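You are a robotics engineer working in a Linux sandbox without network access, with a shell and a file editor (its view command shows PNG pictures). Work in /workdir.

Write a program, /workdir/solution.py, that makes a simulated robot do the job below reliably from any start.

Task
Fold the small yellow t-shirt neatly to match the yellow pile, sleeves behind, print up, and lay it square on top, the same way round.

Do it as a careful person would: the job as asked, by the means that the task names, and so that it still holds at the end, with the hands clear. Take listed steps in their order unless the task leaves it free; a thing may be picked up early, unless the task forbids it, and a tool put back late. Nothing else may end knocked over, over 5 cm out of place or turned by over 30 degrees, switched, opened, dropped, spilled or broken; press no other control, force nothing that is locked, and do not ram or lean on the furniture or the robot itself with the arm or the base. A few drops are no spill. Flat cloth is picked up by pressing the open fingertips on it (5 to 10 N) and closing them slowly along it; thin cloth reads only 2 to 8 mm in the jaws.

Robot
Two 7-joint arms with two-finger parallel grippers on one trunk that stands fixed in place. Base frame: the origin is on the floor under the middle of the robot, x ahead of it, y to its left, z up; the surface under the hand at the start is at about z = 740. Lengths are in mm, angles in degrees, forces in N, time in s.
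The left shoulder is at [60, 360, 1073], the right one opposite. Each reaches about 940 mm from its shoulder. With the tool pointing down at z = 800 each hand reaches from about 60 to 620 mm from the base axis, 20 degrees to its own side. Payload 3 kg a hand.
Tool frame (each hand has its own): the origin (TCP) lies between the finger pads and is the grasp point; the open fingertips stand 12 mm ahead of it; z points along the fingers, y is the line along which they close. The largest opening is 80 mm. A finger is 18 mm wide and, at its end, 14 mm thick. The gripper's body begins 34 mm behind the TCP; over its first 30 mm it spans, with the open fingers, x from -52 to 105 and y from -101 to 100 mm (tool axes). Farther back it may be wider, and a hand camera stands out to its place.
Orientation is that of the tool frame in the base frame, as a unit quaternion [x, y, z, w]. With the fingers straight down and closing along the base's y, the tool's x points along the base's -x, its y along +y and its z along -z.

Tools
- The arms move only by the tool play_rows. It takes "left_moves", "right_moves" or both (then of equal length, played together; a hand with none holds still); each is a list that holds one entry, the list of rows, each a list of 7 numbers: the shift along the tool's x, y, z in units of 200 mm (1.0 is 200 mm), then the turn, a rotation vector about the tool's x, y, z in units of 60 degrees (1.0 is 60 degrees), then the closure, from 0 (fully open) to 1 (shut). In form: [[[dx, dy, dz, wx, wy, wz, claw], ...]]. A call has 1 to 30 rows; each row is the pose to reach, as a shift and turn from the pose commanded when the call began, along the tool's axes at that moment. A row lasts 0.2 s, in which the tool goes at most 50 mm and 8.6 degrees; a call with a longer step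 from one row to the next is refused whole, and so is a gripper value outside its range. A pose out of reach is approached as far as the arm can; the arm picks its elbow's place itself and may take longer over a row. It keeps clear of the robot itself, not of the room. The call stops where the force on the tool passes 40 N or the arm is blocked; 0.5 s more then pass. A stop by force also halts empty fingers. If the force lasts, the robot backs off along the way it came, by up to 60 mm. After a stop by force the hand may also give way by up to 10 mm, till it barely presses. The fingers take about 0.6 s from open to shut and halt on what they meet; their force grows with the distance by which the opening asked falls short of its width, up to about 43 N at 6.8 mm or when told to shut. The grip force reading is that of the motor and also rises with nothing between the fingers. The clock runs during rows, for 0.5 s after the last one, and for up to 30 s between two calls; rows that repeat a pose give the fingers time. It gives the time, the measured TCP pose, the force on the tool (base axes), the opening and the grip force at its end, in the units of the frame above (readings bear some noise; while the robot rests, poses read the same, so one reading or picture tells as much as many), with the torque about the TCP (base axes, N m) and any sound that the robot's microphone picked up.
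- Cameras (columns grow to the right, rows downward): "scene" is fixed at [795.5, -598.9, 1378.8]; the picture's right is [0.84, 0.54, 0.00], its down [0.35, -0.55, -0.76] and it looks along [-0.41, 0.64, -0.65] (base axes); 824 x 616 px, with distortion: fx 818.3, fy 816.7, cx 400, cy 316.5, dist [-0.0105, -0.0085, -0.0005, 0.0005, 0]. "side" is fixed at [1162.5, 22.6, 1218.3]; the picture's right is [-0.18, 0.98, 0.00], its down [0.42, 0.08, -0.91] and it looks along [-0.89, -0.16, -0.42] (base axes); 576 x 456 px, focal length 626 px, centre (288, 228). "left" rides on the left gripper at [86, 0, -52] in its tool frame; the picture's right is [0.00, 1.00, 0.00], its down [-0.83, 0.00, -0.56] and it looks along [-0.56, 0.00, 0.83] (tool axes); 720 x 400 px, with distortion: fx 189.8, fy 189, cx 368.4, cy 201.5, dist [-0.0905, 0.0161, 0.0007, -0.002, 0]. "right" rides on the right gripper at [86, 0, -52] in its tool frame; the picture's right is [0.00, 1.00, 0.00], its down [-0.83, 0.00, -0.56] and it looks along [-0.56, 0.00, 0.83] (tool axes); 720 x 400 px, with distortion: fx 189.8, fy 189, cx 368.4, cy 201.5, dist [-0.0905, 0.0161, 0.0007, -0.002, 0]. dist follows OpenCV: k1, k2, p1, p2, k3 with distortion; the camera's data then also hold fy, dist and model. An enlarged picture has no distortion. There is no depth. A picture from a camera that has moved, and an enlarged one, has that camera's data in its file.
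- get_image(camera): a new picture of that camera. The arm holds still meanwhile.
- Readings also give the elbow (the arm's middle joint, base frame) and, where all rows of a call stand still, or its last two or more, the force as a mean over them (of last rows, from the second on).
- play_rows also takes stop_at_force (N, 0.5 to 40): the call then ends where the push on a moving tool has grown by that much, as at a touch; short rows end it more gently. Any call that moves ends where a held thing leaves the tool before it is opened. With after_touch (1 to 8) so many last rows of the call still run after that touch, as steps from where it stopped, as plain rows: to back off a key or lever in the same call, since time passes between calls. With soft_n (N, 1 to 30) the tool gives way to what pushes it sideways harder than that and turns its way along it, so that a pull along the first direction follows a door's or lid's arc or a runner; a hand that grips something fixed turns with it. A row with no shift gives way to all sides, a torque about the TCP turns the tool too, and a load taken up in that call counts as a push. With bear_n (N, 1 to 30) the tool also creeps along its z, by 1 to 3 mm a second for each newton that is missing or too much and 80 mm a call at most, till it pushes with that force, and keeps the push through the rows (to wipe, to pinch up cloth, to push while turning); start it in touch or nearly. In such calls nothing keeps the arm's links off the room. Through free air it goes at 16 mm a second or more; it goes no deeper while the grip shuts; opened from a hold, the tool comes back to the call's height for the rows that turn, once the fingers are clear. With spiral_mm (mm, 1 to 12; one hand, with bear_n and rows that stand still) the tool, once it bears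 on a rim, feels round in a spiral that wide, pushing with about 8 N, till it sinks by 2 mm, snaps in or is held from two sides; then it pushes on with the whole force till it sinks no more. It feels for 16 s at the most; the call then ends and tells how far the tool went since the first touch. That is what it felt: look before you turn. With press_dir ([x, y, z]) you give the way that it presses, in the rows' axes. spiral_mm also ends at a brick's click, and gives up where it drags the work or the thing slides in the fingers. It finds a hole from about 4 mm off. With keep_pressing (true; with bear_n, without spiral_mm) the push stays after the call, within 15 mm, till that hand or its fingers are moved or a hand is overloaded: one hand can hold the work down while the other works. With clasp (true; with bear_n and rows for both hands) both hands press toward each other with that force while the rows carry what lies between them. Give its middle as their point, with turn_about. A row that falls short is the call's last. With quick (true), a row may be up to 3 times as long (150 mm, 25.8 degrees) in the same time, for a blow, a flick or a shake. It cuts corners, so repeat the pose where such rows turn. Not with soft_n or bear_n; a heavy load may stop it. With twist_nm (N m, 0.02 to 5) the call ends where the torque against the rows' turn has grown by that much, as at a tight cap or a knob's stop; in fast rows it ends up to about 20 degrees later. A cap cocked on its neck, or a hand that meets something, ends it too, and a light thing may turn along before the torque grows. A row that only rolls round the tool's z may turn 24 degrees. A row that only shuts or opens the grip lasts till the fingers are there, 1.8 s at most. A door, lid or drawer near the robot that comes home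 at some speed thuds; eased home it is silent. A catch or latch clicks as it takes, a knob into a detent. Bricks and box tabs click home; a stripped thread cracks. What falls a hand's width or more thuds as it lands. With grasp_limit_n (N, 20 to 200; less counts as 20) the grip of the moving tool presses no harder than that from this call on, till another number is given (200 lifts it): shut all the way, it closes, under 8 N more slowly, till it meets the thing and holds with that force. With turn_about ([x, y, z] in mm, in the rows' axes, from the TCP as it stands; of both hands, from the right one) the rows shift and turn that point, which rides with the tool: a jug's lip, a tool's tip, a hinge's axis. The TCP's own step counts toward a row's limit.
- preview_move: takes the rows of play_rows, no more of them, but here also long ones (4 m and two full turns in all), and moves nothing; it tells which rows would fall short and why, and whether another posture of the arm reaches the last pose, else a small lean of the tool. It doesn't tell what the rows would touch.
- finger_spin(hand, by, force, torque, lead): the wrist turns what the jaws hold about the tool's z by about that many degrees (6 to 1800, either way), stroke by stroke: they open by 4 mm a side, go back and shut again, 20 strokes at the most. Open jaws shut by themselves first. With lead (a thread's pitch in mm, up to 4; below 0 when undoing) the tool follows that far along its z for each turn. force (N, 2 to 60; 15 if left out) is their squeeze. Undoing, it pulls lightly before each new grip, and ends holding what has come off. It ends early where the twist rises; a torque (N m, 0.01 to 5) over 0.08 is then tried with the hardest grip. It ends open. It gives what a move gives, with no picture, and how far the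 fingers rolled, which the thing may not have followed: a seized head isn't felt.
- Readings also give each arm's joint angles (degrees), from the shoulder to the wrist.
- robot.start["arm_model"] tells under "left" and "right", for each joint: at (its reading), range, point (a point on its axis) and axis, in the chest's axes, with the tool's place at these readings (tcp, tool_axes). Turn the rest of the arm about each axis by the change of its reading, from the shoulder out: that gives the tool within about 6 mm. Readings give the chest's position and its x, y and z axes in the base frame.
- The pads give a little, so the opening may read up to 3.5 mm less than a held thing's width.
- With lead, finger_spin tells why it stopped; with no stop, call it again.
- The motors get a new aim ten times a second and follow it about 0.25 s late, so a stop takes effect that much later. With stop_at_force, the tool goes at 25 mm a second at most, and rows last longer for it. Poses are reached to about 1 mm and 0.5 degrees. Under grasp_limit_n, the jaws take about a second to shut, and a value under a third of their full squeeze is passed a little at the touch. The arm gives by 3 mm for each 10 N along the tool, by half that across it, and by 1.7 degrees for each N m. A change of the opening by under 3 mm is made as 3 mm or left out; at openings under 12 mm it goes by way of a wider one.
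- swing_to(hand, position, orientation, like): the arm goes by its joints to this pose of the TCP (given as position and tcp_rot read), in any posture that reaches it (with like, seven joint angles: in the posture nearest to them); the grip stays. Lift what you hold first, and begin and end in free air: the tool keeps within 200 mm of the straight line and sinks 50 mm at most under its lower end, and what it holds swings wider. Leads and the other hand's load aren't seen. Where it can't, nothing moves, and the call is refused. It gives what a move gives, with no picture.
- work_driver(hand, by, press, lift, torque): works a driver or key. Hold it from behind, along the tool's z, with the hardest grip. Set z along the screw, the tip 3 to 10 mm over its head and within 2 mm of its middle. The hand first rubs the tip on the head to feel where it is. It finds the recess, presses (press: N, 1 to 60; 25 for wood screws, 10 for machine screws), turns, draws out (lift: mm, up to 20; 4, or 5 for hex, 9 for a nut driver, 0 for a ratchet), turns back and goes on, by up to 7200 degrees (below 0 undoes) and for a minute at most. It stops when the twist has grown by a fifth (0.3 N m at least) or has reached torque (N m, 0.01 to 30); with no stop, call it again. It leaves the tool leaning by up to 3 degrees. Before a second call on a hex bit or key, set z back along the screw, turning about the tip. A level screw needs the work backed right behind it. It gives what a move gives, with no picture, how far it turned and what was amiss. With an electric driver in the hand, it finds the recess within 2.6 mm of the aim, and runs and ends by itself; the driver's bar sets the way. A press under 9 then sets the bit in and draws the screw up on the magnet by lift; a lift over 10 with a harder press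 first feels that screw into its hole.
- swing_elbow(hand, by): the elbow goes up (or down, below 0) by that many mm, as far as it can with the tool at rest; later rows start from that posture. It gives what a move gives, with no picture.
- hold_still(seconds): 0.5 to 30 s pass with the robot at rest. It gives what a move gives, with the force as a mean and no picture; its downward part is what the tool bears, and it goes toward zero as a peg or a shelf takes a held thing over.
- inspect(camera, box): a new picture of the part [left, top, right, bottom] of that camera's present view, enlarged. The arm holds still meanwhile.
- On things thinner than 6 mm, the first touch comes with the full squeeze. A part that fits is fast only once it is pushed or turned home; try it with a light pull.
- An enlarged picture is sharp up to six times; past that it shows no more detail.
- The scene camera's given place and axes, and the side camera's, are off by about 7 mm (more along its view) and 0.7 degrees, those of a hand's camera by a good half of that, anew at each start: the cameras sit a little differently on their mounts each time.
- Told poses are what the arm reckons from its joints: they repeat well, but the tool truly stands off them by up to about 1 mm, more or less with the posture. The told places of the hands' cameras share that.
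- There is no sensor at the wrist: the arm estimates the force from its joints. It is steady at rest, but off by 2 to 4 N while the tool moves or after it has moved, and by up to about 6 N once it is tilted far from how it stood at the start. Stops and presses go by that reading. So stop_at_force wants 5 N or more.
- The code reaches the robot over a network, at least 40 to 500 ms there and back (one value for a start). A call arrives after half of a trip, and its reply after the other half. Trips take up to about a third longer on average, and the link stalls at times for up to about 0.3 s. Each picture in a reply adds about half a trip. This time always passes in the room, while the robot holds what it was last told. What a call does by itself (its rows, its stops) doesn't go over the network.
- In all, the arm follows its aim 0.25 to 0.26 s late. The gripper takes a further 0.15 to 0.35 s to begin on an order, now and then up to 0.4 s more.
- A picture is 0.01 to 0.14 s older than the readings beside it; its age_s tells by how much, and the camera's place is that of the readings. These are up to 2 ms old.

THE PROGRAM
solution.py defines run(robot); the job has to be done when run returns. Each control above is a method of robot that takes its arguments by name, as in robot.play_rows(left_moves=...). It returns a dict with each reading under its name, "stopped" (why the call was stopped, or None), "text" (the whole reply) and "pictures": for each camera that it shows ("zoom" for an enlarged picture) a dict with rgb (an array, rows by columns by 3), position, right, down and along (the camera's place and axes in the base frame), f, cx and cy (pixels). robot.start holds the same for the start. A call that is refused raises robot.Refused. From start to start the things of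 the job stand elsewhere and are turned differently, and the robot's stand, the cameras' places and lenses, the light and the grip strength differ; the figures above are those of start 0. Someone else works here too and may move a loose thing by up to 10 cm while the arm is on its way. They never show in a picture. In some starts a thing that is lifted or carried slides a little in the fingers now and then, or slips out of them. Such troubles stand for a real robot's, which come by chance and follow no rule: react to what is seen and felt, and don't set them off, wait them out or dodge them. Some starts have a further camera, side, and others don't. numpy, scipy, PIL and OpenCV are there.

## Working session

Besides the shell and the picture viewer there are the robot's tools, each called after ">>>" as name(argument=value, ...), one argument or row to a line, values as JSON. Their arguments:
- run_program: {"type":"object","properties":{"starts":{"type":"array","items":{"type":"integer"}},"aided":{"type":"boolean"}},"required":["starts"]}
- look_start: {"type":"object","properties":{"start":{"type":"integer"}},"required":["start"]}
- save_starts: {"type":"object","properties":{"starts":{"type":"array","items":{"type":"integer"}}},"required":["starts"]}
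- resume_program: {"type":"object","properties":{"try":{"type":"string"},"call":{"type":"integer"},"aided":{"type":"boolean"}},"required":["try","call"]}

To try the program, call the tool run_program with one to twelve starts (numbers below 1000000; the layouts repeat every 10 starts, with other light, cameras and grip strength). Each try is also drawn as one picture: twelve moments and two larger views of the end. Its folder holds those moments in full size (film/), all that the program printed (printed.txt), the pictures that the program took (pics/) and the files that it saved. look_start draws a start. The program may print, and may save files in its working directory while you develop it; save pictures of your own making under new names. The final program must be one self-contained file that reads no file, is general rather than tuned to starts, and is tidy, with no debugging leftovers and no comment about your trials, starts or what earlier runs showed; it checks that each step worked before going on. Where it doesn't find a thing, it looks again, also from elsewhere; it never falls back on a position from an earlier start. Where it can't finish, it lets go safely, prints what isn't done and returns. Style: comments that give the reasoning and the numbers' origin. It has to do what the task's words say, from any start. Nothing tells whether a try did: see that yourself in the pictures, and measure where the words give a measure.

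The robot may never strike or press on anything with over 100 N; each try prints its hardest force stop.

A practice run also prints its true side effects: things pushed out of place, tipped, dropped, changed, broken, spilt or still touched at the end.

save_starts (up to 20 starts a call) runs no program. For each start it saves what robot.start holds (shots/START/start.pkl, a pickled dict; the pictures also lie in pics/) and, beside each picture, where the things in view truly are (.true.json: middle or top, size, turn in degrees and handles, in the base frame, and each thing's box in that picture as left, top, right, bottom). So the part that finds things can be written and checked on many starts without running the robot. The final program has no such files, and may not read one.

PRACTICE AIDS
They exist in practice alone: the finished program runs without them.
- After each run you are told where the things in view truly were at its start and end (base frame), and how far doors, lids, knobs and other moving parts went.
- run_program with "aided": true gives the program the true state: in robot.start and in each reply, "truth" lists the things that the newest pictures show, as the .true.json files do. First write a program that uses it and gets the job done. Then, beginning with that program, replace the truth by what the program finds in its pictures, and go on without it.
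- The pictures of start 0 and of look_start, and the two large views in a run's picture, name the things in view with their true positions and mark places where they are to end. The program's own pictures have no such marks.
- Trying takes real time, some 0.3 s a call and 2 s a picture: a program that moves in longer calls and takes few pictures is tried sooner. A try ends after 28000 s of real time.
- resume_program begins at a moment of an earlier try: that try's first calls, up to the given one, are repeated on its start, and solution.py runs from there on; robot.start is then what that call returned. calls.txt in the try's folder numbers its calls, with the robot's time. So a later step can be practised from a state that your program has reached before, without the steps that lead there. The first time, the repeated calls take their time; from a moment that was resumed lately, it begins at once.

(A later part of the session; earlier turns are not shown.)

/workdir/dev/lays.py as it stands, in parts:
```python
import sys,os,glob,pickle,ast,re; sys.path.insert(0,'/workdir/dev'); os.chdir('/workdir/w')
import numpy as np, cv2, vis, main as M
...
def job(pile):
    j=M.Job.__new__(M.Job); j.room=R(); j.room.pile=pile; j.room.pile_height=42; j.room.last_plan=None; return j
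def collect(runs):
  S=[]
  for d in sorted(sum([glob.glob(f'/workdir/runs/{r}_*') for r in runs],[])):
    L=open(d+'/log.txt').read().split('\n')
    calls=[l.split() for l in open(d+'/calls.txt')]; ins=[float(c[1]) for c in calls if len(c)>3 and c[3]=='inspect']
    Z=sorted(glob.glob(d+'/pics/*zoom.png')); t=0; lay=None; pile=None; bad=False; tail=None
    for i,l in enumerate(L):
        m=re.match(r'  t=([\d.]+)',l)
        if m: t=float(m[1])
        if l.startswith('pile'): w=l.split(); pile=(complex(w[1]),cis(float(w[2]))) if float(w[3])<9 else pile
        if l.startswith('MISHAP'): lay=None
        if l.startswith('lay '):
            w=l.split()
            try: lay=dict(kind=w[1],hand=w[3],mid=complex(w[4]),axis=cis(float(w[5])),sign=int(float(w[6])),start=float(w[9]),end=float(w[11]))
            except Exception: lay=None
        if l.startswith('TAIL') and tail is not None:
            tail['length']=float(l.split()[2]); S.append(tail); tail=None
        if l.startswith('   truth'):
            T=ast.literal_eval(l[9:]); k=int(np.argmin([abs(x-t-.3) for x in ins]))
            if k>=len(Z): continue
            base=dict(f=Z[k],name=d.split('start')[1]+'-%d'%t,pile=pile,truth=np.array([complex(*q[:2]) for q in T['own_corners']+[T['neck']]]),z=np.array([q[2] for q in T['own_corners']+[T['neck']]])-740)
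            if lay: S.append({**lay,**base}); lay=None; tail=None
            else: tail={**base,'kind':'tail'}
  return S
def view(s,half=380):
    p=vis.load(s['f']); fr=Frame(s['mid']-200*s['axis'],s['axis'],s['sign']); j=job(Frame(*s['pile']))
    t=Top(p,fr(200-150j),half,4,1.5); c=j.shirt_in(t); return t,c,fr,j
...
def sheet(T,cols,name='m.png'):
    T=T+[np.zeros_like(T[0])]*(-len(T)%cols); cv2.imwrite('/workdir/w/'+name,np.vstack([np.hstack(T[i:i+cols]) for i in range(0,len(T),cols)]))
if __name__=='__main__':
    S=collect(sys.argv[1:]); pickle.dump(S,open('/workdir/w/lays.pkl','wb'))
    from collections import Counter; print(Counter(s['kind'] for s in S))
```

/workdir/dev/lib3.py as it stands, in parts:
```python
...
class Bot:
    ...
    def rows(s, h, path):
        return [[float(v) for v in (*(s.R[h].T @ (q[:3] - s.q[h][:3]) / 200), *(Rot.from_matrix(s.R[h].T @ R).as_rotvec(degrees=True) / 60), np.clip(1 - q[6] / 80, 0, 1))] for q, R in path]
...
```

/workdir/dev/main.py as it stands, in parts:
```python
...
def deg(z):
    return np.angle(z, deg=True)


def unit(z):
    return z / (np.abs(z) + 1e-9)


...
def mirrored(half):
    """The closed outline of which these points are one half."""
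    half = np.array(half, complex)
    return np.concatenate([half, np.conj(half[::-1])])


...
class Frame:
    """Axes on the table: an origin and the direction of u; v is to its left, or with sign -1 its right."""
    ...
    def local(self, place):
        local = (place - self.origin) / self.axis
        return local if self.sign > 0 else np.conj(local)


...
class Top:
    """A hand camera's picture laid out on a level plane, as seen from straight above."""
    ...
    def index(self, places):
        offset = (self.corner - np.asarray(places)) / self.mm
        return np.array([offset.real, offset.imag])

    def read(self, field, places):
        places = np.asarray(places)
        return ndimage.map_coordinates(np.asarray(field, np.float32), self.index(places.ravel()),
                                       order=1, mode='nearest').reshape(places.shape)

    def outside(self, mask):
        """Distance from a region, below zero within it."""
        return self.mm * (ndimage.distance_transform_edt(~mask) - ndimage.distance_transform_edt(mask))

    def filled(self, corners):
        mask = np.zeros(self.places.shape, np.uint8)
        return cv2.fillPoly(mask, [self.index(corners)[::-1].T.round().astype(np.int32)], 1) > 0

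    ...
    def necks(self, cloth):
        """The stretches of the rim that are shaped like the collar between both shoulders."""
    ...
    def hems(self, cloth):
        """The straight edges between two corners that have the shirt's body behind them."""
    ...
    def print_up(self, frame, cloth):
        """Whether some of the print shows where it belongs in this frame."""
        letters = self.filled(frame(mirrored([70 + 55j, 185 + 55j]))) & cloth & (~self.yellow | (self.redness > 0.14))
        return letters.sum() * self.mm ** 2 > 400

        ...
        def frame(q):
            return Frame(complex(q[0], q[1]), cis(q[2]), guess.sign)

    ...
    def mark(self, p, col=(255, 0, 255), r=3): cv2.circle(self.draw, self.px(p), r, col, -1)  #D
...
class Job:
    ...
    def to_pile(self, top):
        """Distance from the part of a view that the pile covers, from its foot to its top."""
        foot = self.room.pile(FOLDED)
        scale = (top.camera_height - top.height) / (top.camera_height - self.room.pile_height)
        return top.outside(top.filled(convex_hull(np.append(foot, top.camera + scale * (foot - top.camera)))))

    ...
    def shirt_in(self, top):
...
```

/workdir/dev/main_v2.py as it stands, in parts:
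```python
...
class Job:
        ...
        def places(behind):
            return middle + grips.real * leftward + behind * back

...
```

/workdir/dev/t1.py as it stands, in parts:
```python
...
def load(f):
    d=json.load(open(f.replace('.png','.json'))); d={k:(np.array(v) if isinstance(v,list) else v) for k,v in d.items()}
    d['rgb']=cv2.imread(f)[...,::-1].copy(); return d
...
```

```bash
cd /workdir; grep -E '^(CREASE|lay|  page|  end|MISHAP|EMPTY|pile)' runs/018_start196/log.txt | cut -c1-200 | sed -n 1,70p | awk '!/^CREASE/ || /flaws \[ *[0-3]\./'; echo; grep -E '^(CREASE|lay|  page|  end|MISHAP|EMPTY|pile)' runs/018_start191/log.txt | cut -c1-200 | tail -32
```

```text
pile (469.6-56.21j) 131.1 2.02 42
lay ends 7.85 left (534-62j) 98.0 1 start v -340.0 end 0.0
CREASE 1 shift 0j flaws [2.2 3.  3.9 0.  0.  1.7 1. ] band 101.0 level False
  end hem [788. +56.j 795.-217.j] flaw 2.8071518 cost 0.21 left print up True
  end hem [788. +56.j 795.-217.j] flaw 2.8071518 cost 0.21 left print up False
  end hem [788. +56.j 795.-217.j] flaw 2.8071518 cost 32940.73 right print up True
  end hem [788. +56.j 795.-217.j] flaw 2.8071518 cost 32940.73 right print up False
lay hem 7.98 right (696+70j) -40.0 1 start v -415.0 end 0.0
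MISHAP the left arm fell short
lay ends 8.17 left (534-62j) 96.0 1 start v -340.0 end 0.0
CREASE 1 shift 0j flaws [0.7 2.5 3.  0.  0.  2.4 3.1] band 101.0 level False
  end neck [766. -25.j 599.+132.j] flaw 1.5 cost 2663.56 left print up True
  end neck [766. -25.j 599.+132.j] flaw 1.5 cost 0.52 right print up True
lay neck 18.23 right (972-8j) -86.0 1 start v -375.0 end -140.0
  end hem [590.-197.j 589. +68.j] flaw 5.9688087 cost 10580.93 left print up True
  end hem [590.-197.j 589. +68.j] flaw 5.9688087 cost 1.1 right print up True
lay hem 22.72 left (588+124j) -4.0 1 start v -390.0 end 0.0
CREASE 1 shift (-0+0j) flaws [0.5 1.5 1.5 0.  0.  0.6 0.2] band 56.0 level False
CREASE -1 shift -0j flaws [0.5 0.2 1.7 0.  0.  0.7 0.2] band 56.0 level False
CREASE 1 shift -0j flaws [1.8 1.2 0.5 0.  0.  1.7 2.9] band 46.0 level False
  end neck [489.-230.j 703.-193.j] flaw 1.32 cost 90.95 left print up False
  end neck [489.-230.j 703.-193.j] flaw 1.32 cost 18.53 right print up False
  end hem [446.+129.j 721.+117.j] flaw 8.04717 cost 10.27 left print up False
  end hem [446.+129.j 721.+117.j] flaw 8.04717 cost 9.72 right print up False
lay hem 8.22 left (690+82j) 140.0 -1 start v -415.0 end 0.0
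  end hem [579.+172.j 794.  +8.j] flaw 2.8170917 cost 1.85 left print up False
  end hem [579.+172.j 794.  +8.j] flaw 2.8170917 cost 2298.17 right print up False
lay hem 23.03 right (588+124j) 176.0 -1 start v -390.0 end 0.0
MISHAP the pile has been moved
CREASE 1 shift (-0+0j) flaws [0.5 0.3 1.1 0.  0.  0.5 1.5] band 85.0 level False
CREASE -1 shift (-0+0j) flaws [1.  0.5 1.5 0.  0.  0.3 0.3] band 85.0 level False
lay ends 7.98 left (534-62j) 98.0 1 start v -340.0 end 0.0
CREASE 1 shift -0j flaws [1.3 1.3 0.2 0.  0.  1.2 2.6] band 101.0 level False
lay ends 8.01 left (534-62j) 96.0 1 start v -340.0 end 0.0
CREASE 1 shift 0j flaws [1.4 3.  3.2 0.  0.  1.9 1.8] band 101.0 level False
CREASE -1 shift 0j flaws [1.4 0.4 4.5 0.  0.  1.9 6.1] band 101.0 level False
  end neck [619.-215.j 759. -50.j] flaw 1.74 cost 11321.04 left print up False
  end neck [619.-215.j 759. -50.j] flaw 1.74 cost 0.98 right print up False
lay neck 5.56 right (492-80j) -84.0 -1 start v -375.0 end -140.0

CREASE -1 shift -0j flaws [1.2 1.3 2.8 0.  0.  2.3 6.2] band 103.0 level False
CREASE 1 shift (-4.98+10.52j) flaws [1.9 1.8 3.9 0.3 0.8 2.4 0.2] band 91.0 level True
CREASE -1 shift (63.85+43.65j) flaws [3.6 1.6 1.1 3.5 3.1 7.2 1.5] band 91.0 level True
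lay ends 1.89 left (720+190j) 78.0 -1 start v -340.0 end 0.0
CREASE 1 shift 0j flaws [4.4 0.2 2.8 0.  0.  3.5 7.8] band 103.0 level False
CREASE -1 shift -0j flaws [1.2 0.6 2.3 0.  0.  3.  6. ] band 103.0 level False
  end neck [648.+353.j 512.+171.j] flaw 3.1 cost 0.44 left print up False
  end neck [648.+353.j 512.+171.j] flaw 3.1 cost 8710.7 right print up False
lay neck 0.89 left (708+190j) 68.0 -1 start v -375.0 end 0.0
CREASE 1 shift -0j flaws [0.7 0.8 0.6 0.  0.  0.3 6.9] band 102.0 level False
CREASE -1 shift (-0+0j) flaws [2.5 4.4 1.3 0.  0.  1.3 6.7] band 102.0 level False
CREASE 1 shift (-8.69-3.68j) flaws [1.1 0.4 0.8 0.5 0.3 0.3 0.2] band 95.0 level True
CREASE -1 shift (-14.39+7.84j) flaws [0.9 0.3 0.5 0.8 0.6 0.1 0.3] band 95.0 level True
  page right 1 1.1088091 3.59 3.32
MISHAP stopped in row 3 (left hand): the force on the tool passed its limit at 40 N (the readings are from after the stop); the commanded pose is now the measured one
pile (389.68-41.39j) 176.31 2.09 42
CREASE 1 shift 0j flaws [4.7 3.1 5.2 0.  0.  2.2 3.8] band 103.0 level False
CREASE -1 shift (-0+0j) flaws [2.3 2.  2.  0.  0.  1.9 6.4] band 103.0 level False
CREASE 1 shift (-6.78-3.93j) flaws [1.4 0.4 0.4 0.4 0.3 0.2 0.2] band 94.0 level True
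CREASE -1 shift (-12.47+3.69j) flaws [1.1 0.2 0.5 0.7 0.3 0.  0.3] band 94.0 level True
  end hem [351.+181.j 433.+436.j] flaw 3.2866988 cost 1283.83 left print up True
  end hem [351.+181.j 433.+436.j] flaw 3.2866988 cost 0.28 right print up True
lay hem 2.68 left (438+280j) 64.0 1 start v -415.0 end 0.0
CREASE 1 shift -0j flaws [0.8 2.  1.1 0.  0.  0.7 7.4] band 103.0 level False
CREASE -1 shift -0j flaws [1.3 1.9 2.2 0.  0.  2.  6.4] band 103.0 level False
CREASE 1 shift (3.76-17.1j) flaws [0.6 0.1 0.2 0.2 1.2 0.  0.4] band 95.0 level True
CREASE -1 shift (6.84+1.05j) flaws [0.6 0.1 0.6 0.4 0.1 0.2 0.1] band 95.0 level True
  end neck [694. +15.j 810.+210.j] flaw 1.3 cost 55725.23 left print up True
  end neck [694. +15.j 810.+210.j] flaw 1.3 cost 3.93 right print up True
  end hem [375.+151.j 502.+403.j] flaw 3.6335428 cost 552.59 left print up True
  end hem [375.+151.j 502.+403.j] flaw 3.6335428 cost 0.5 right print up True
lay hem 2.68 left (438+280j) 64.0 1 start v -415.0 end 0.0
```

```bash
cd /workdir; python3 - <<'EOF'
s=open('/workdir/dev/lays.py').read()
s=s.replace("        if m: t=float(m[1])\n","""        if m:
            t=float(m[1])
            for q in re.finditer(r'[LR] \\[ *(-?\\d+)\\. +(-?\\d+)\\. +(\\d+)\\.\\] y\\S+ w([\\d.]+)',l):
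                if float(q[4])<20: held=complex(float(q[1]),float(q[2]))
""").replace("tail={**base,'kind':'tail'}","tail={**base,'kind':'tail','held':held}").replace("tail=None\n    for i,l","tail=None; held=0\n    for i,l")
open('/workdir/dev/lays.py','w').write(s)
EOF
python3 dev/lays.py 016 017 018
cat > /tmp/a.py <<'EOF'
import sys; sys.path.insert(0,'/workdir/dev')
from lays import *
S=[s for s in pickle.load(open('lays.pkl','rb')) if s['kind']=='tail' and int(s['name'][:3])>=183 and s['name'][:3]!='187']; T=[]
for k,s in enumerate(S):
    p=vis.load(s['f']); j=job(Frame(*s['pile'])); far=s['truth'][np.abs(s['truth']-s['held']).argmax()]; way=unit(far-s['held'])
    t=Top(p,s['held']+250*way,330,4,1.5)
    try: c=j.shirt_in(t)
    except Mishap: continue
    for z,col in zip(s['truth'],[(255,0,0)]*2+[(0,0,255)]*2+[(0,255,0)]): t.mark(z,col,5)
    spots=t.places[c]; d=np.abs(spots-s['held']); t.mark(spots[d.argmax()],(255,255,255),3)
    frac=ndimage.gaussian_filter(c.astype(float),22/t.mm)[c]; t.mark(spots[(d-300*frac).argmax()],(255,0,255),3)
    fr=Frame(s['held'],way); u,v=np.meshgrid(np.linspace(-20,490,300),np.linspace(-130,130,153)); idx=t.index(fr(u-1j*v)).astype(np.float32)
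    im=cv2.remap(t.draw,idx[1],idx[0],cv2.INTER_AREA)[...,::-1].copy(); cv2.putText(im,'%s %d'%(s['name'],s['length']),(2,12),0,.45,(0,0,255),1); T.append(im)
print(len(T)); sheet(T,6)
EOF
python3 /tmp/a.py
```

```text
Counter({'tail': 183, 'ends': 88, 'side': 37, 'drape': 25, 'hem': 20, 'neck': 15})
65
```

View /workdir/w/m.png

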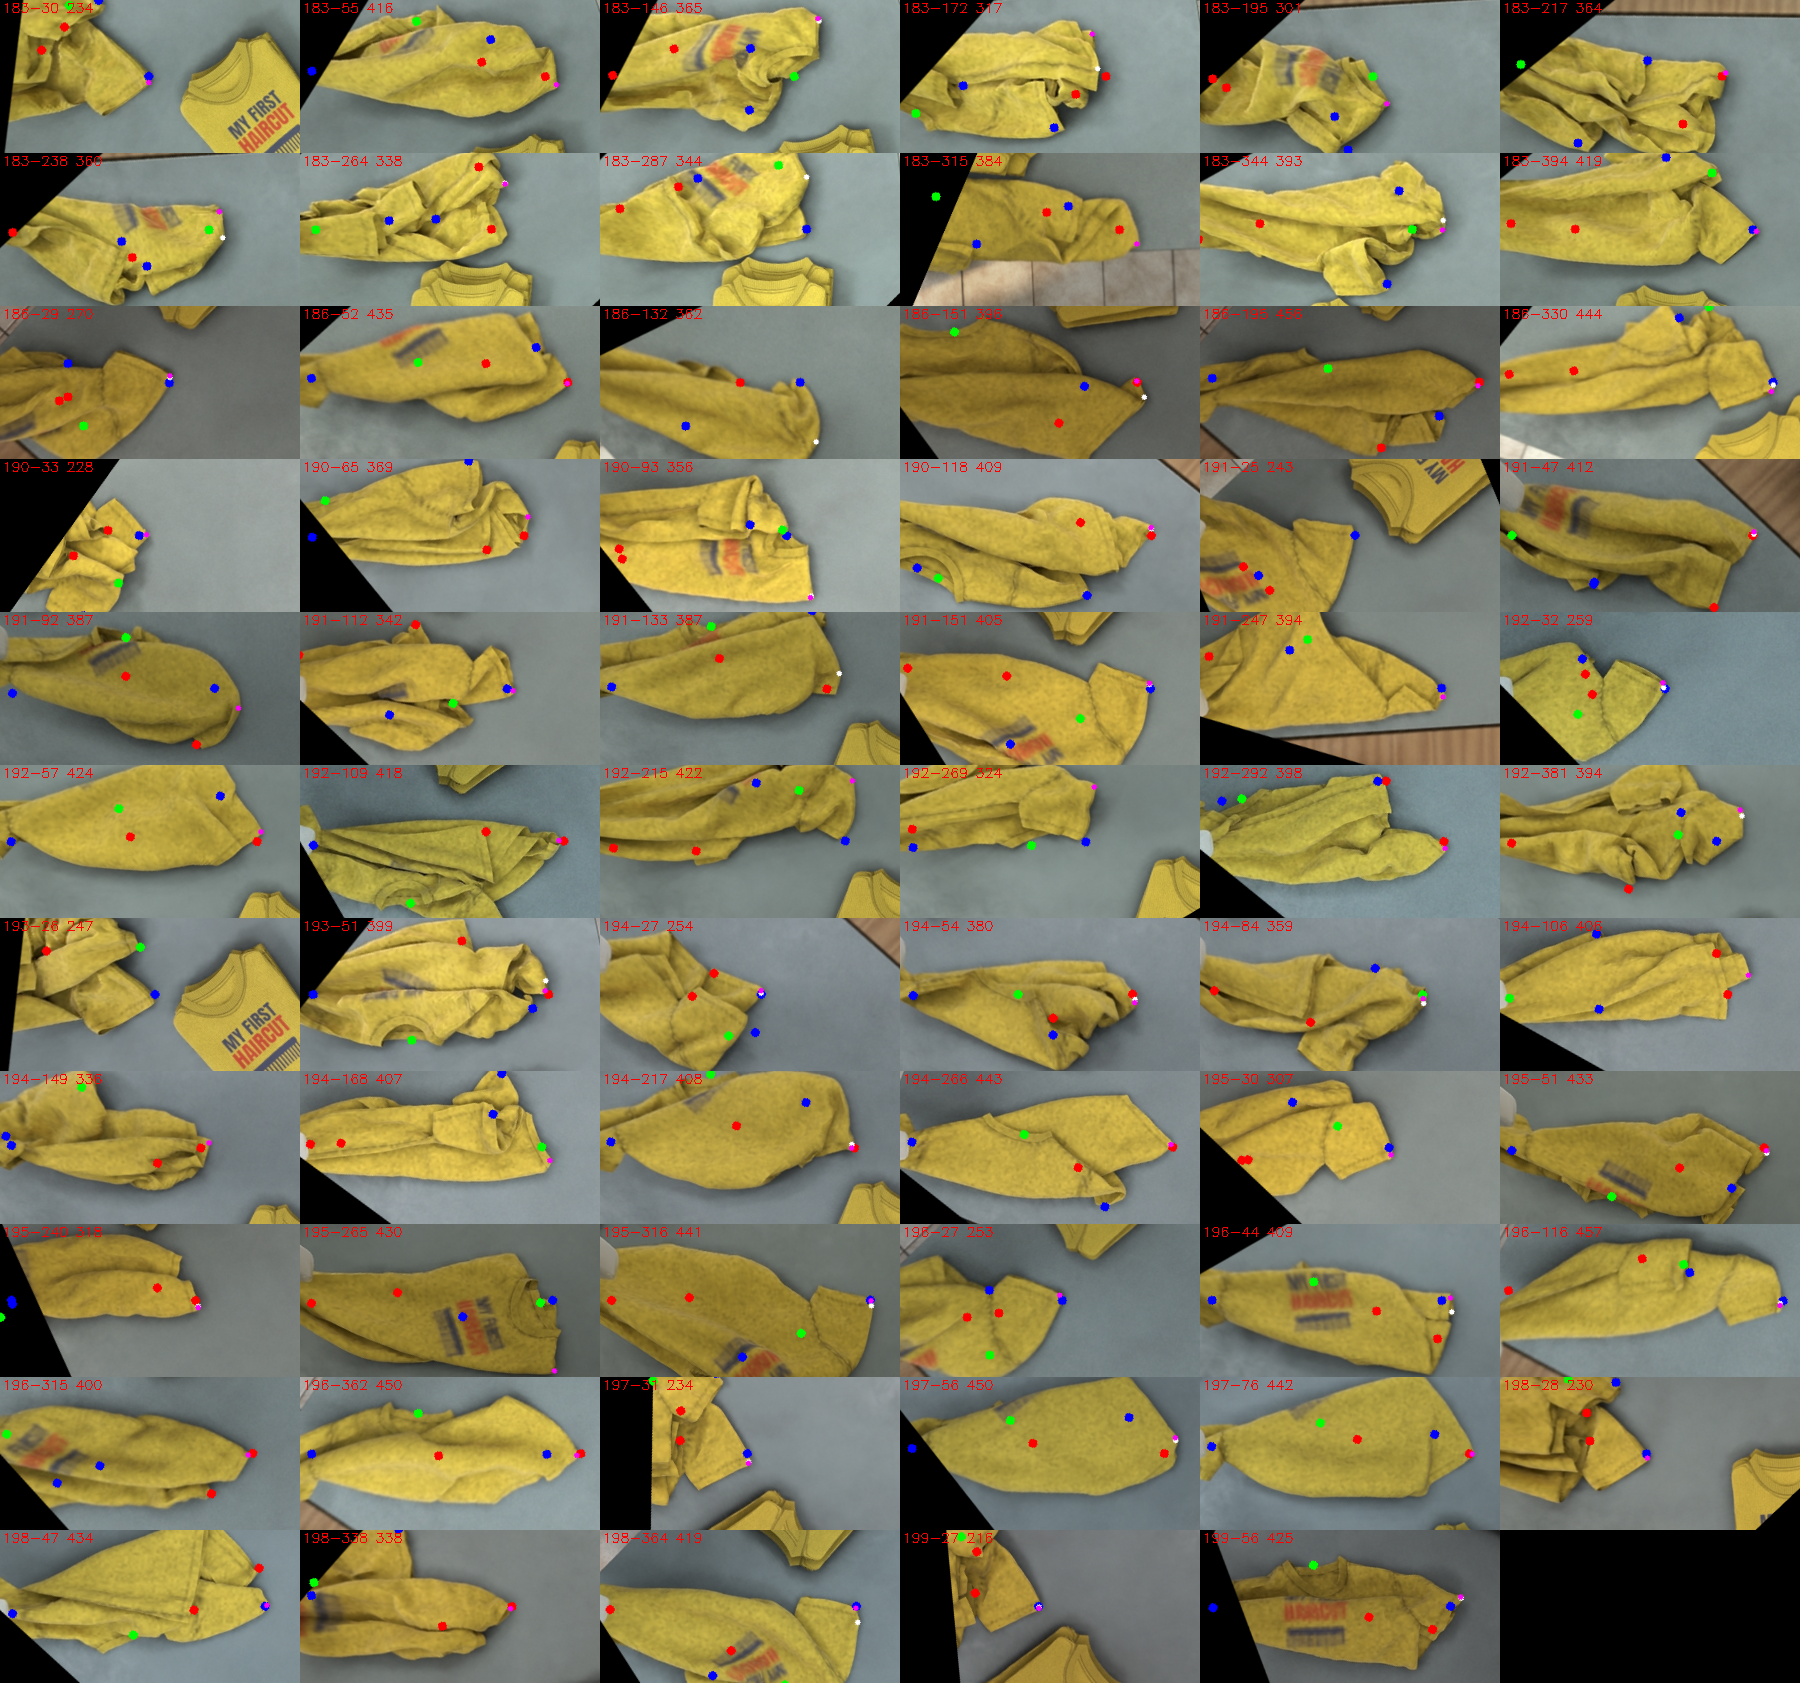

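```bash
cd /workdir; cat > /tmp/a.py <<'EOF'
import sys; sys.path.insert(0,'/workdir/dev')
from lays import *
S=[s for s in pickle.load(open('lays.pkl','rb')) if s['kind']=='ends']; T=[]
for k,s in enumerate(S):
    try: t,c,fr,j=view(s)
    except Mishap: continue
    L=fr.local(s['truth'])-200; loc=fr.local(t.places[c])-200
    out=[]
    for n in t.necks(c):
        o=fr.local(n.frame.origin)-200; a=fr.local(n.frame(1))-fr.local(n.frame(0)); m=np.sign(o.real)
        o=complex(abs(o.real),o.imag); a=complex(a.real*m,a.imag)
        true=abs(n.frame.origin-s['truth'][4])<45
        if true or (o.imag<-110 and 20<o.real<200 and n.flaw<6): out.append('%s(%d,%d) %d f%.1f'%('*' if true else ' ',o.real,o.imag,deg(a),n.flaw))
    H=[]
    for h in t.hems(c):
        true=np.abs(h.places[:,None]-s['truth'][:2]).min(1).max()<60
        a=fr.local(h.frame(1))-fr.local(h.frame(0))
        if true or h.flaw<9: H.append('%s%d f%.0f'%('*' if true else ' ',deg(a*1j),h.flaw))
    print(k,s['name'],'neck (%d,%d)'%(abs(L[4].real),L[4].imag),'depth %d'%-loc.imag.min(),'area %d'%(c.sum()*2.25/1000),out,'H',H)
EOF
python3 /tmp/a.py
```

```text
0 150-86 neck (135,-207) depth 276 area 100 ['*(142,-197) 132 f2.0', ' (25,-259) 102 f4.7'] H []
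1 151-78 neck (2,-118) depth 277 area 80 [' (111,-244) 102 f5.4', ' (112,-182) 165 f5.0', ' (190,-138) -170 f5.4'] H ['*9 f3']
2 151-317 neck (186,18) depth 250 area 69 [' (48,-177) 121 f5.3', ' (137,-165) 144 f5.6'] H ['*-59 f7']
3 152-79 neck (118,-224) depth 317 area 97 [' (21,-277) 112 f3.8', '*(109,-217) 139 f4.2', ' (156,-149) 153 f3.7', ' (176,-116) 151 f5.1'] H []
4 152-187 neck (197,-44) depth 221 area 60 [' (122,-138) 133 f4.3', '*(191,-44) 154 f2.1', ' (98,-132) 131 f4.7'] H []
5 153-89 neck (31,-140) depth 213 area 62 ['*(35,-149) 123 f5.0', ' (98,-161) 115 f5.7', ' (160,-125) 127 f5.7'] H []
6 153-142 neck (166,-86) depth 219 area 75 [' (105,-153) 134 f5.3', ' (24,-185) 112 f5.2', ' (78,-156) 123 f4.0', '*(150,-90) 142 f8.1'] H ['*-48 f7']
7 153-275 neck (3,42) depth 201 area 64 [' (45,-135) 131 f5.3'] H [' -44 f8']
8 153-369 neck (1,-109) depth 270 area 86 [' (139,-172) 172 f5.2', ' (33,-265) 89 f5.0', ' (58,-255) 100 f5.5'] H ['*5 f4', ' -84 f7']
9 154-74 neck (129,-226) depth 315 area 97 [' (21,-284) 110 f4.1', ' (21,-297) 77 f5.6', ' (164,-115) 148 f5.0', ' (187,-128) 156 f3.7', '*(122,-221) 134 f1.6'] H []
10 155-73 neck (132,-219) depth 302 area 103 ['*(133,-213) 130 f1.4', ' (24,-274) 108 f4.7'] H []
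11 156-71 neck (119,-179) depth 259 area 83 ['*(118,-176) 130 f1.4', ' (29,-224) 107 f3.9', ' (37,-240) 83 f5.7'] H []
12 156-169 neck (178,-51) depth 220 area 61 ['*(175,-61) 153 f5.5', ' (93,-159) 125 f4.7', ' (62,-178) 117 f5.4'] H []
13 156-211 neck (222,10) depth 184 area 50 [] H []
14 156-342 neck (176,-94) depth 253 area 73 ['*(185,-56) 159 f5.4', '*(152,-117) 148 f4.9', ' (122,-161) 138 f4.3', ' (108,-176) 135 f4.6'] H []
15 156-406 neck (194,7) depth 169 area 47 [] H []
16 157-98 neck (122,-214) depth 305 area 99 ['*(115,-213) 131 f1.5', ' (183,-127) 151 f4.0'] H []
17 157-323 neck (114,-187) depth 269 area 81 ['*(112,-186) 129 f1.4', ' (26,-235) 110 f3.6', ' (44,-253) 81 f5.1'] H []
18 158-114 neck (194,33) depth 255 area 93 [' (23,-198) 116 f5.2', ' (22,-219) 67 f5.4', ' (156,-170) 149 f5.7'] H ['*-60 f4']
19 158-391 neck (187,34) depth 229 area 63 [' (118,-143) 148 f5.2', ' (95,-134) 124 f4.5'] H []
20 159-89 neck (126,-187) depth 264 area 79 ['*(120,-179) 130 f1.4', ' (20,-234) 108 f3.9'] H []
21 159-174 neck (101,-177) depth 251 area 77 ['*(104,-155) 141 f4.2', ' (53,-238) 83 f5.3'] H []
22 159-309 neck (146,0) depth 205 area 52 [' (88,-136) 143 f5.9'] H []
23 159-363 neck (125,-217) depth 293 area 97 [' (184,-131) 150 f3.3', '*(121,-208) 131 f1.1', ' (23,-264) 108 f4.6', ' (28,-277) 80 f5.0'] H [' 76 f9']
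24 160-94 neck (122,-229) depth 322 area 101 ['*(125,-227) 134 f1.6', ' (189,-139) 152 f3.4', ' (31,-304) 80 f5.5', ' (28,-288) 110 f4.0'] H []
25 160-356 neck (135,-211) depth 304 area 104 ['*(129,-207) 132 f1.4'] H []
26 167-90 neck (169,-162) depth 272 area 89 [' (93,-212) 118 f3.8', '*(176,-149) 137 f1.1'] H []
27 167-192 neck (104,-189) depth 249 area 86 [' (49,-238) 81 f5.4', '*(109,-178) 126 f1.0'] H []
28 167-301 neck (113,-169) depth 238 area 80 ['*(116,-159) 131 f3.5'] H []
29 170-80 neck (126,-227) depth 311 area 102 [' (187,-138) 152 f3.5', '*(120,-225) 132 f1.2', ' (23,-280) 108 f4.4', ' (30,-293) 80 f5.3'] H []
30 170-215 neck (150,-156) depth 267 area 77 ['*(145,-152) 139 f1.3'] H []
31 170-384 neck (7,-57) depth 192 area 48 [' (98,-130) 126 f5.5', ' (39,-122) 135 f5.6'] H ['*-39 f9']
32 171-83 neck (126,-179) depth 261 area 77 [' (26,-244) 79 f5.4', ' (26,-229) 109 f4.1', '*(123,-172) 132 f1.4'] H []
33 172-94 neck (9,-125) depth 287 area 85 [' (104,-256) 99 f5.0', ' (55,-263) 96 f5.5', ' (111,-189) 167 f5.2', ' (195,-142) -174 f4.9'] H [' -76 f9', '*7 f4']
34 173-81 neck (10,-104) depth 292 area 94 [' (158,-168) 176 f4.4', ' (156,-189) 176 f5.1', ' (52,-287) 91 f5.5', ' (61,-278) 100 f4.0'] H [' 88 f7', '*-3 f6']
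35 173-334 neck (127,-193) depth 311 area 88 ['*(124,-187) 142 f2.3', ' (33,-262) 116 f4.2'] H []
36 173-385 neck (4,-107) depth 270 area 89 [' (151,-172) 173 f4.9', ' (162,-160) 177 f5.2', ' (65,-261) 95 f5.1', ' (42,-263) 92 f5.1'] H [' -81 f9', '*1 f4']
37 174-79 neck (1,-117) depth 284 area 93 [' (54,-280) 94 f5.1', ' (26,-281) 90 f5.1', ' (69,-279) 94 f5.6', ' (165,-175) 178 f5.2', ' (148,-175) 176 f5.2'] H ['*0 f5', ' -89 f8', ' 84 f8']
38 175-86 neck (109,-205) depth 284 area 92 ['*(113,-206) 127 f1.5', ' (48,-272) 80 f5.2'] H []
39 175-229 neck (61,-168) depth 215 area 70 ['*(64,-167) 118 f1.4', ' (23,-196) 80 f4.6', ' (101,-199) 94 f4.5'] H []
40 175-283 neck (84,-84) depth 205 area 49 [' (40,-147) 124 f4.9', '*(84,-113) 130 f5.4'] H []
41 175-336 neck (125,-222) depth 315 area 105 [' (193,-138) 152 f3.9', '*(124,-226) 130 f1.5', ' (33,-279) 111 f4.1'] H []
42 176-71 neck (18,-121) depth 209 area 63 ['*(54,-115) 127 f6.2', '*(29,-133) 123 f4.4'] H []
43 176-114 neck (7,-108) depth 136 area 50 ['*(13,-109) 94 f4.9'] H []
44 176-182 neck (134,-167) depth 256 area 80 [' (20,-234) 108 f4.3', '*(128,-168) 134 f1.6'] H []
45 176-265 neck (140,-198) depth 273 area 92 [' (25,-252) 103 f4.8', '*(135,-199) 130 f1.4'] H []
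46 176-358 neck (122,-205) depth 283 area 97 [' (34,-248) 110 f4.1', ' (50,-242) 113 f4.7', '*(117,-199) 131 f3.6', ' (179,-123) 151 f3.5'] H []
47 177-96 neck (2,-132) depth 256 area 83 [' (141,-201) 110 f5.2', ' (43,-229) 101 f5.4', ' (80,-176) 159 f5.9'] H ['*15 f3']
48 178-68 neck (8,-47) depth 317 area 110 [' (166,-209) -178 f5.5', ' (74,-309) 93 f5.2', ' (36,-312) 90 f5.3', ' (139,-215) 174 f5.7'] H [' -91 f8', '*-1 f3', ' 86 f8']
49 178-201 neck (196,-7) depth 243 area 68 [' (166,-119) 154 f3.8', ' (87,-132) 106 f3.6'] H []
50 178-249 neck (112,-214) depth 291 area 107 [' (187,-132) 145 f3.5', '*(115,-210) 127 f1.3', ' (37,-272) 79 f4.9'] H []
51 178-373 neck (40,-166) depth 195 area 68 ['*(35,-167) 106 f2.0', ' (91,-174) 99 f4.3'] H []
52 179-134 neck (170,-103) depth 241 area 75 ['*(158,-101) 143 f4.8', ' (81,-174) 123 f4.4', ' (34,-201) 115 f5.2'] H []
53 181-78 neck (119,-206) depth 291 area 81 [' (36,-275) 79 f5.2', '*(112,-201) 133 f1.4'] H [' 78 f8']
54 181-134 neck (128,-200) depth 282 area 78 [' (32,-265) 78 f5.2', ' (29,-248) 109 f3.8', '*(123,-194) 132 f1.3'] H []
55 187-94 neck (90,-205) depth 274 area 91 [' (74,-259) 81 f5.3', '*(86,-202) 123 f2.1', ' (160,-125) 146 f3.7'] H [' 76 f9']
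56 183-79 neck (126,-216) depth 310 area 77 [' (25,-276) 110 f4.3', '*(126,-215) 132 f1.9', ' (195,-118) 156 f4.0', ' (23,-291) 77 f5.6'] H []
57 183-369 neck (164,-25) depth 230 area 49 [' (133,-110) 147 f5.5', ' (85,-175) 128 f5.0'] H []
58 183-421 neck (127,-224) depth 326 area 86 [' (184,-131) 155 f3.7', '*(121,-225) 135 f2.3', ' (23,-291) 113 f4.4', ' (32,-309) 77 f5.2'] H []
59 186-76 neck (64,-198) depth 234 area 66 [' (104,-229) 90 f5.1', ' (29,-221) 78 f3.7', '*(62,-189) 117 f0.9'] H []
60 186-176 neck (173,-76) depth 252 area 66 [' (66,-188) 133 f5.5', ' (112,-139) 140 f5.5', ' (97,-179) 132 f4.7'] H [' 49 f6']
61 186-229 neck (125,-200) depth 277 area 80 ['*(122,-194) 129 f1.7', ' (22,-249) 109 f4.2'] H []
62 186-355 neck (121,-213) depth 283 area 84 ['*(115,-206) 128 f1.8', ' (26,-254) 110 f3.6'] H []
63 190-151 neck (180,-104) depth 234 area 71 ['*(175,-99) 141 f3.3', ' (99,-167) 123 f4.1', ' (85,-176) 120 f4.6', ' (40,-199) 112 f5.2'] H []
64 191-72 neck (209,1) depth 250 area 80 [' (148,-163) 152 f5.4'] H ['*-63 f7']
65 191-180 neck (98,-184) depth 238 area 82 ['*(96,-177) 123 f2.3', ' (68,-229) 84 f5.7'] H []
66 191-275 neck (61,-195) depth 219 area 84 [' (139,-134) 134 f3.6', '*(60,-188) 115 f2.9', ' (28,-213) 83 f3.8', ' (28,-213) 83 f3.8', ' (97,-214) 93 f4.9'] H []
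67 192-84 neck (108,-188) depth 258 area 74 [' (127,-130) 154 f4.7', '*(116,-151) 148 f5.3', ' (49,-249) 84 f5.3'] H []
68 192-140 neck (139,-186) depth 284 area 86 [' (50,-236) 116 f4.4', '*(131,-177) 135 f3.1'] H [' 75 f8']
69 192-244 neck (175,-101) depth 240 area 74 [' (101,-168) 136 f5.2', ' (44,-195) 115 f5.6', ' (98,-164) 125 f4.3', '*(170,-107) 134 f5.2'] H ['*51 f8']
70 192-319 neck (186,-126) depth 243 area 76 [' (131,-123) 140 f5.8', ' (85,-178) 136 f5.0', ' (47,-211) 113 f5.2', ' (110,-178) 122 f3.5', '*(188,-110) 140 f2.5'] H ['*50 f9']
71 192-409 neck (172,-104) depth 242 area 75 [' (151,-112) 146 f4.5', ' (103,-173) 138 f4.8', ' (100,-167) 128 f3.3', '*(176,-101) 135 f4.4'] H ['*52 f8']
72 193-80 neck (85,-166) depth 210 area 37 ['*(79,-157) 124 f2.8', ' (81,-206) 89 f4.7', ' (60,-205) 86 f4.8', ' (31,-201) 81 f4.6'] H [' 11 f9']
73 194-127 neck (211,-7) depth 209 area 63 [' (165,-116) 151 f3.7'] H []
74 194-196 neck (211,-15) depth 168 area 61 [' (60,-130) 71 f5.1'] H []
75 194-240 neck (111,-191) depth 276 area 83 ['*(106,-188) 133 f3.2', ' (26,-240) 112 f3.6', ' (46,-261) 79 f4.5'] H []
76 194-288 neck (143,-168) depth 269 area 83 [' (60,-223) 114 f3.9', ' (64,-221) 115 f3.9', '*(144,-167) 134 f1.7'] H []
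77 195-76 neck (130,-223) depth 313 area 98 ['*(136,-222) 132 f2.1', ' (35,-282) 109 f4.0', ' (25,-298) 80 f5.3'] H []
78 195-293 neck (195,-50) depth 220 area 73 [' (151,-133) 141 f4.9', ' (77,-172) 121 f5.4', ' (107,-153) 125 f5.2'] H ['*52 f13', ' -36 f7']
79 195-342 neck (149,-209) depth 315 area 109 [' (64,-264) 116 f3.2', '*(142,-207) 135 f1.9'] H []
80 196-68 neck (2,-129) depth 286 area 79 [' (109,-259) 99 f5.5', ' (43,-267) 95 f5.3', ' (108,-190) 168 f5.4', ' (193,-151) -174 f5.8'] H ['*-6 f3']
81 196-146 neck (132,-195) depth 278 area 76 [' (31,-244) 111 f3.8', '*(125,-189) 130 f1.5'] H []
82 196-342 neck (200,-1) depth 225 area 70 [' (25,-198) 75 f4.8', ' (156,-131) 157 f5.4'] H []
83 196-389 neck (123,-185) depth 269 area 72 ['*(118,-177) 135 f1.6', ' (34,-252) 80 f5.5'] H []
84 197-110 neck (131,-226) depth 315 area 105 [' (20,-294) 77 f5.3', ' (43,-273) 112 f3.8', '*(132,-221) 130 f1.3'] H []
85 198-72 neck (2,-79) depth 308 area 107 [' (162,-204) 178 f5.7', ' (66,-305) 92 f5.2', ' (45,-304) 93 f5.5', ' (144,-206) 175 f5.6'] H [' 89 f5', '*0 f3', ' -88 f6']
86 198-390 neck (142,-142) depth 250 area 79 ['*(143,-132) 140 f1.4', ' (48,-206) 115 f4.2'] H []
87 199-85 neck (6,-24) depth 287 area 95 [' (138,-191) 170 f5.7', ' (34,-280) 89 f5.5', ' (32,-276) 93 f5.2', ' (77,-272) 97 f5.9', ' (164,-170) -177 f5.4'] H ['*-3 f3']
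```

```bash
cd /workdir; cat > /tmp/a.py <<'EOF'
import sys; sys.path.insert(0,'/workdir/dev')
from lays import *
S=[s for s in pickle.load(open('lays.pkl','rb')) if s['kind'] in('ends','hem','neck')]; rows=[]
for k,s in enumerate(S):
    try: t,c,fr,j=view(s)
    except Mishap: continue
    T=s['truth']; N=[n for n in t.necks(c) if abs(n.frame.origin-T[4])<45 and n.flaw<4.6]
    if not N: continue
    n=N[0]; face=np.sign(n.frame.local(T[2]).imag-n.frame.local(T[3]).imag)
    r,g,b=np.moveaxis(t.rgb/(t.rgb.sum(2,keepdims=True)+20),2,0); y=np.minimum(r,g)-b
    tp=j.to_pile(t); inner=t.outside(c)<-6
    box=t.filled(n.frame(mirrored([60+65j,190+65j])))&inner
    med=np.median(y[c]); L=t.rgb.sum(2)
    rows.append((face,s['name'],s['kind'],int(t.print_up(n.frame,c)),round(float(med),2),[int(((y<med*f)&box).sum()*2.25) for f in (.6,.7,.8)],[int(((t.redness>q)&box).sum()*2.25) for q in (.11,.14)],int(((t.redness>np.median(t.redness[c])+.04)&box).sum()*2.25),int(box.sum()*2.25)))
for r in sorted(rows): print(*r)
EOF
python3 /tmp/a.py
```

```text
-1.0 150-86 ends 0 0.22 [0, 0, 0] [0, 0] 0 17248
-1.0 152-187 ends 0 0.22 [0, 0, 0] [0, 0] 0 6493
-1.0 153-318 hem 0 0.22 [0, 0, 0] [0, 0] 0 17388
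-1.0 154-74 ends 0 0.22 [0, 0, 0] [0, 0] 0 17356
-1.0 155-73 ends 0 0.22 [0, 0, 0] [0, 0] 0 17037
-1.0 156-71 ends 0 0.22 [0, 0, 0] [0, 0] 0 16962
-1.0 157-323 ends 0 0.23 [0, 0, 0] [0, 0] 0 16848
-1.0 159-174 ends 0 0.22 [0, 0, 0] [0, 0] 0 17352
-1.0 159-89 ends 0 0.22 [0, 0, 0] [0, 0] 0 17194
-1.0 160-94 ends 0 0.23 [0, 0, 0] [0, 0] 0 17172
-1.0 167-192 ends 0 0.23 [0, 0, 0] [0, 0] 0 17205
-1.0 167-90 ends 0 0.23 [0, 0, 0] [0, 0] 0 17172
-1.0 170-215 ends 0 0.23 [0, 0, 0] [0, 0] 0 16393
-1.0 171-83 ends 0 0.23 [0, 0, 0] [0, 0] 0 14845
-1.0 173-334 ends 0 0.22 [0, 0, 0] [0, 0] 0 17214
-1.0 174-108 hem 0 0.22 [0, 0, 0] [0, 0] 0 17370
-1.0 175-229 ends 0 0.23 [0, 0, 0] [0, 0] 0 16128
-1.0 175-336 ends 0 0.23 [0, 0, 0] [0, 0] 0 17331
-1.0 175-86 ends 0 0.23 [0, 0, 0] [0, 0] 0 17253
-1.0 176-265 ends 0 0.22 [0, 0, 0] [0, 0] 0 17205
-1.0 176-71 ends 0 0.22 [0, 0, 45] [0, 0] 0 14598
-1.0 178-105 hem 0 0.22 [0, 0, 0] [0, 0] 0 17320
-1.0 178-373 ends 0 0.22 [0, 0, 0] [0, 0] 0 13374
-1.0 181-134 ends 0 0.22 [0, 0, 0] [0, 0] 0 15993
-1.0 183-421 ends 0 0.24 [0, 0, 0] [0, 0] 0 12303
-1.0 191-180 ends 0 0.23 [0, 0, 0] [0, 0] 0 16670
-1.0 191-275 ends 0 0.23 [0, 0, 0] [0, 0] 0 17050
-1.0 192-140 ends 0 0.23 [0, 0, 4] [0, 0] 0 17178
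-1.0 192-319 ends 0 0.23 [0, 0, 0] [0, 0] 0 13992
-1.0 192-409 ends 0 0.23 [0, 0, 0] [0, 0] 0 12172
-1.0 193-80 ends 0 0.22 [0, 0, 0] [0, 0] 0 400
-1.0 194-240 ends 0 0.22 [0, 0, 0] [0, 0] 0 17093
-1.0 194-288 ends 0 0.22 [0, 0, 0] [0, 0] 0 16940
-1.0 196-389 ends 0 0.22 [0, 0, 0] [0, 0] 0 13099
-1.0 198-112 hem 0 0.22 [0, 0, 0] [0, 0] 0 17320
-1.0 198-390 ends 0 0.22 [0, 0, 0] [0, 0] 0 16391
1.0 151-113 hem 1 0.22 [3890, 6012, 7778] [2661, 2223] 2875 17172
1.0 152-224 hem 1 0.22 [3433, 5350, 7026] [2454, 2061] 2668 17345
1.0 152-79 ends 1 0.22 [3719, 5841, 7584] [2765, 2353] 3006 17221
1.0 157-98 ends 1 0.23 [3359, 5397, 7371] [2524, 2146] 2774 17282
1.0 159-363 ends 1 0.21 [3773, 5805, 7578] [2673, 2265] 2873 17273
1.0 160-356 ends 1 0.22 [3834, 6059, 7848] [2769, 2382] 2994 17291
1.0 167-301 ends 0 0.23 [0, 6, 126] [0, 0] 0 16985
1.0 170-80 ends 1 0.23 [3402, 5811, 7807] [2823, 2324] 2855 17075
1.0 172-128 hem 1 0.23 [3298, 5618, 7821] [2972, 2490] 2904 17212
1.0 176-182 ends 1 0.22 [2164, 3739, 5382] [2270, 1842] 2776 16542
1.0 176-358 ends 1 0.22 [3701, 6075, 8185] [2751, 2243] 3312 17221
1.0 177-132 hem 1 0.22 [3926, 6165, 8176] [2983, 2511] 3062 17406
1.0 178-249 ends 1 0.22 [3539, 5910, 8019] [3357, 2814] 3084 17169
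1.0 181-78 ends 1 0.22 [2898, 4522, 6205] [2135, 1759] 2225 16447
1.0 183-79 ends 0 0.23 [0, 0, 0] [0, 0] 0 3953
1.0 186-229 ends 1 0.23 [756, 1143, 1575] [0, 0] 0 15018
1.0 186-355 ends 0 0.23 [0, 0, 0] [0, 0] 0 6108
1.0 186-76 ends 0 0.23 [0, 0, 0] [0, 0] 0 4635
1.0 187-94 ends 1 0.22 [3739, 6025, 8016] [3075, 2598] 3082 17212
1.0 190-151 ends 1 0.23 [1530, 2808, 3996] [1836, 1482] 1975 13884
1.0 190-205 neck 1 0.23 [2904, 5013, 6792] [2709, 2286] 2918 17309
1.0 190-296 hem 1 0.23 [3366, 5658, 7816] [2853, 2427] 3066 17082
1.0 191-310 neck 1 0.23 [3159, 5449, 7591] [2904, 2481] 2961 17282
1.0 191-385 hem 1 0.23 [3348, 5685, 7922] [3051, 2578] 3129 17282
1.0 194-373 hem 1 0.22 [4115, 6345, 8309] [2936, 2490] 3174 17309
1.0 195-116 neck 1 0.23 [3494, 5787, 7672] [2999, 2547] 3028 17214
1.0 195-342 ends 1 0.23 [3539, 5967, 7980] [3044, 2576] 3060 17259
1.0 195-76 ends 1 0.23 [2659, 4576, 6144] [2234, 1786] 2252 16967
1.0 196-146 ends 1 0.22 [272, 425, 713] [0, 0] 0 15214
1.0 196-179 neck 1 0.22 [895, 1199, 1462] [0, 0] 0 17329
1.0 196-213 hem 0 0.22 [0, 0, 0] [0, 0] 0 3487
1.0 197-110 ends 1 0.22 [4293, 6329, 8210] [2585, 2099] 3046 17259
1.0 198-155 hem 1 0.22 [4250, 6257, 8075] [2616, 2162] 3093 17185
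1.0 198-195 neck 1 0.22 [3523, 5330, 6871] [2488, 2038] 2952 17066
1.0 198-225 hem 1 0.22 [4191, 6178, 7949] [2571, 2103] 3019 17309
```

```bash
cd /workdir; cat > /tmp/a.py <<'EOF'
import sys; sys.path.insert(0,'/workdir/dev')
from lays import *
S=[s for s in pickle.load(open('lays.pkl','rb')) if s['name'] in('183-79','186-76','193-80','196-213','186-355','183-421')]; T=[]
for k,s in enumerate(S):
    t,c,fr,j=view(s); a=t.draw.copy(); tp=j.to_pile(t)
    t.draw[np.abs(tp)<1.5]=(255,0,0); t.draw[np.abs(t.outside(c))<2]=(0,0,255); T.append(t.draw[...,::-1].copy()); print(s['name'],s['pile'])
sheet(T,3)
EOF
python3 /tmp/a.py; grep ^pile runs/018_start1{83,86,93,96}/log.txt
```

```text
183-79 ((422.94+234.51j), np.complex128(-0.998280988314872+0.058609456311096965j))
183-421 ((422.94+234.51j), np.complex128(-0.998280988314872+0.058609456311096965j))
186-76 ((468.14-57.24j), np.complex128(-0.6580326035166145+0.7529894373157873j))
186-355 ((468.14-57.24j), np.complex128(-0.6580326035166145+0.7529894373157873j))
193-80 ((423.92+223.19j), np.complex128(-0.9980157542144626+0.06296470709641473j))
196-213 ((469.6-56.21j), np.complex128(-0.6573752457940956+0.753563392301638j))
runs/018_start183/log.txt:pile (422.94+234.51j) 176.64 4.83 42
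runs/018_start186/log.txt:pile (468.14-57.24j) 131.15 2.27 42
runs/018_start193/log.txt:pile (423.92+223.19j) 176.39 2.11 42
runs/018_start196/log.txt:pile (469.6-56.21j) 131.1 2.02 42
```

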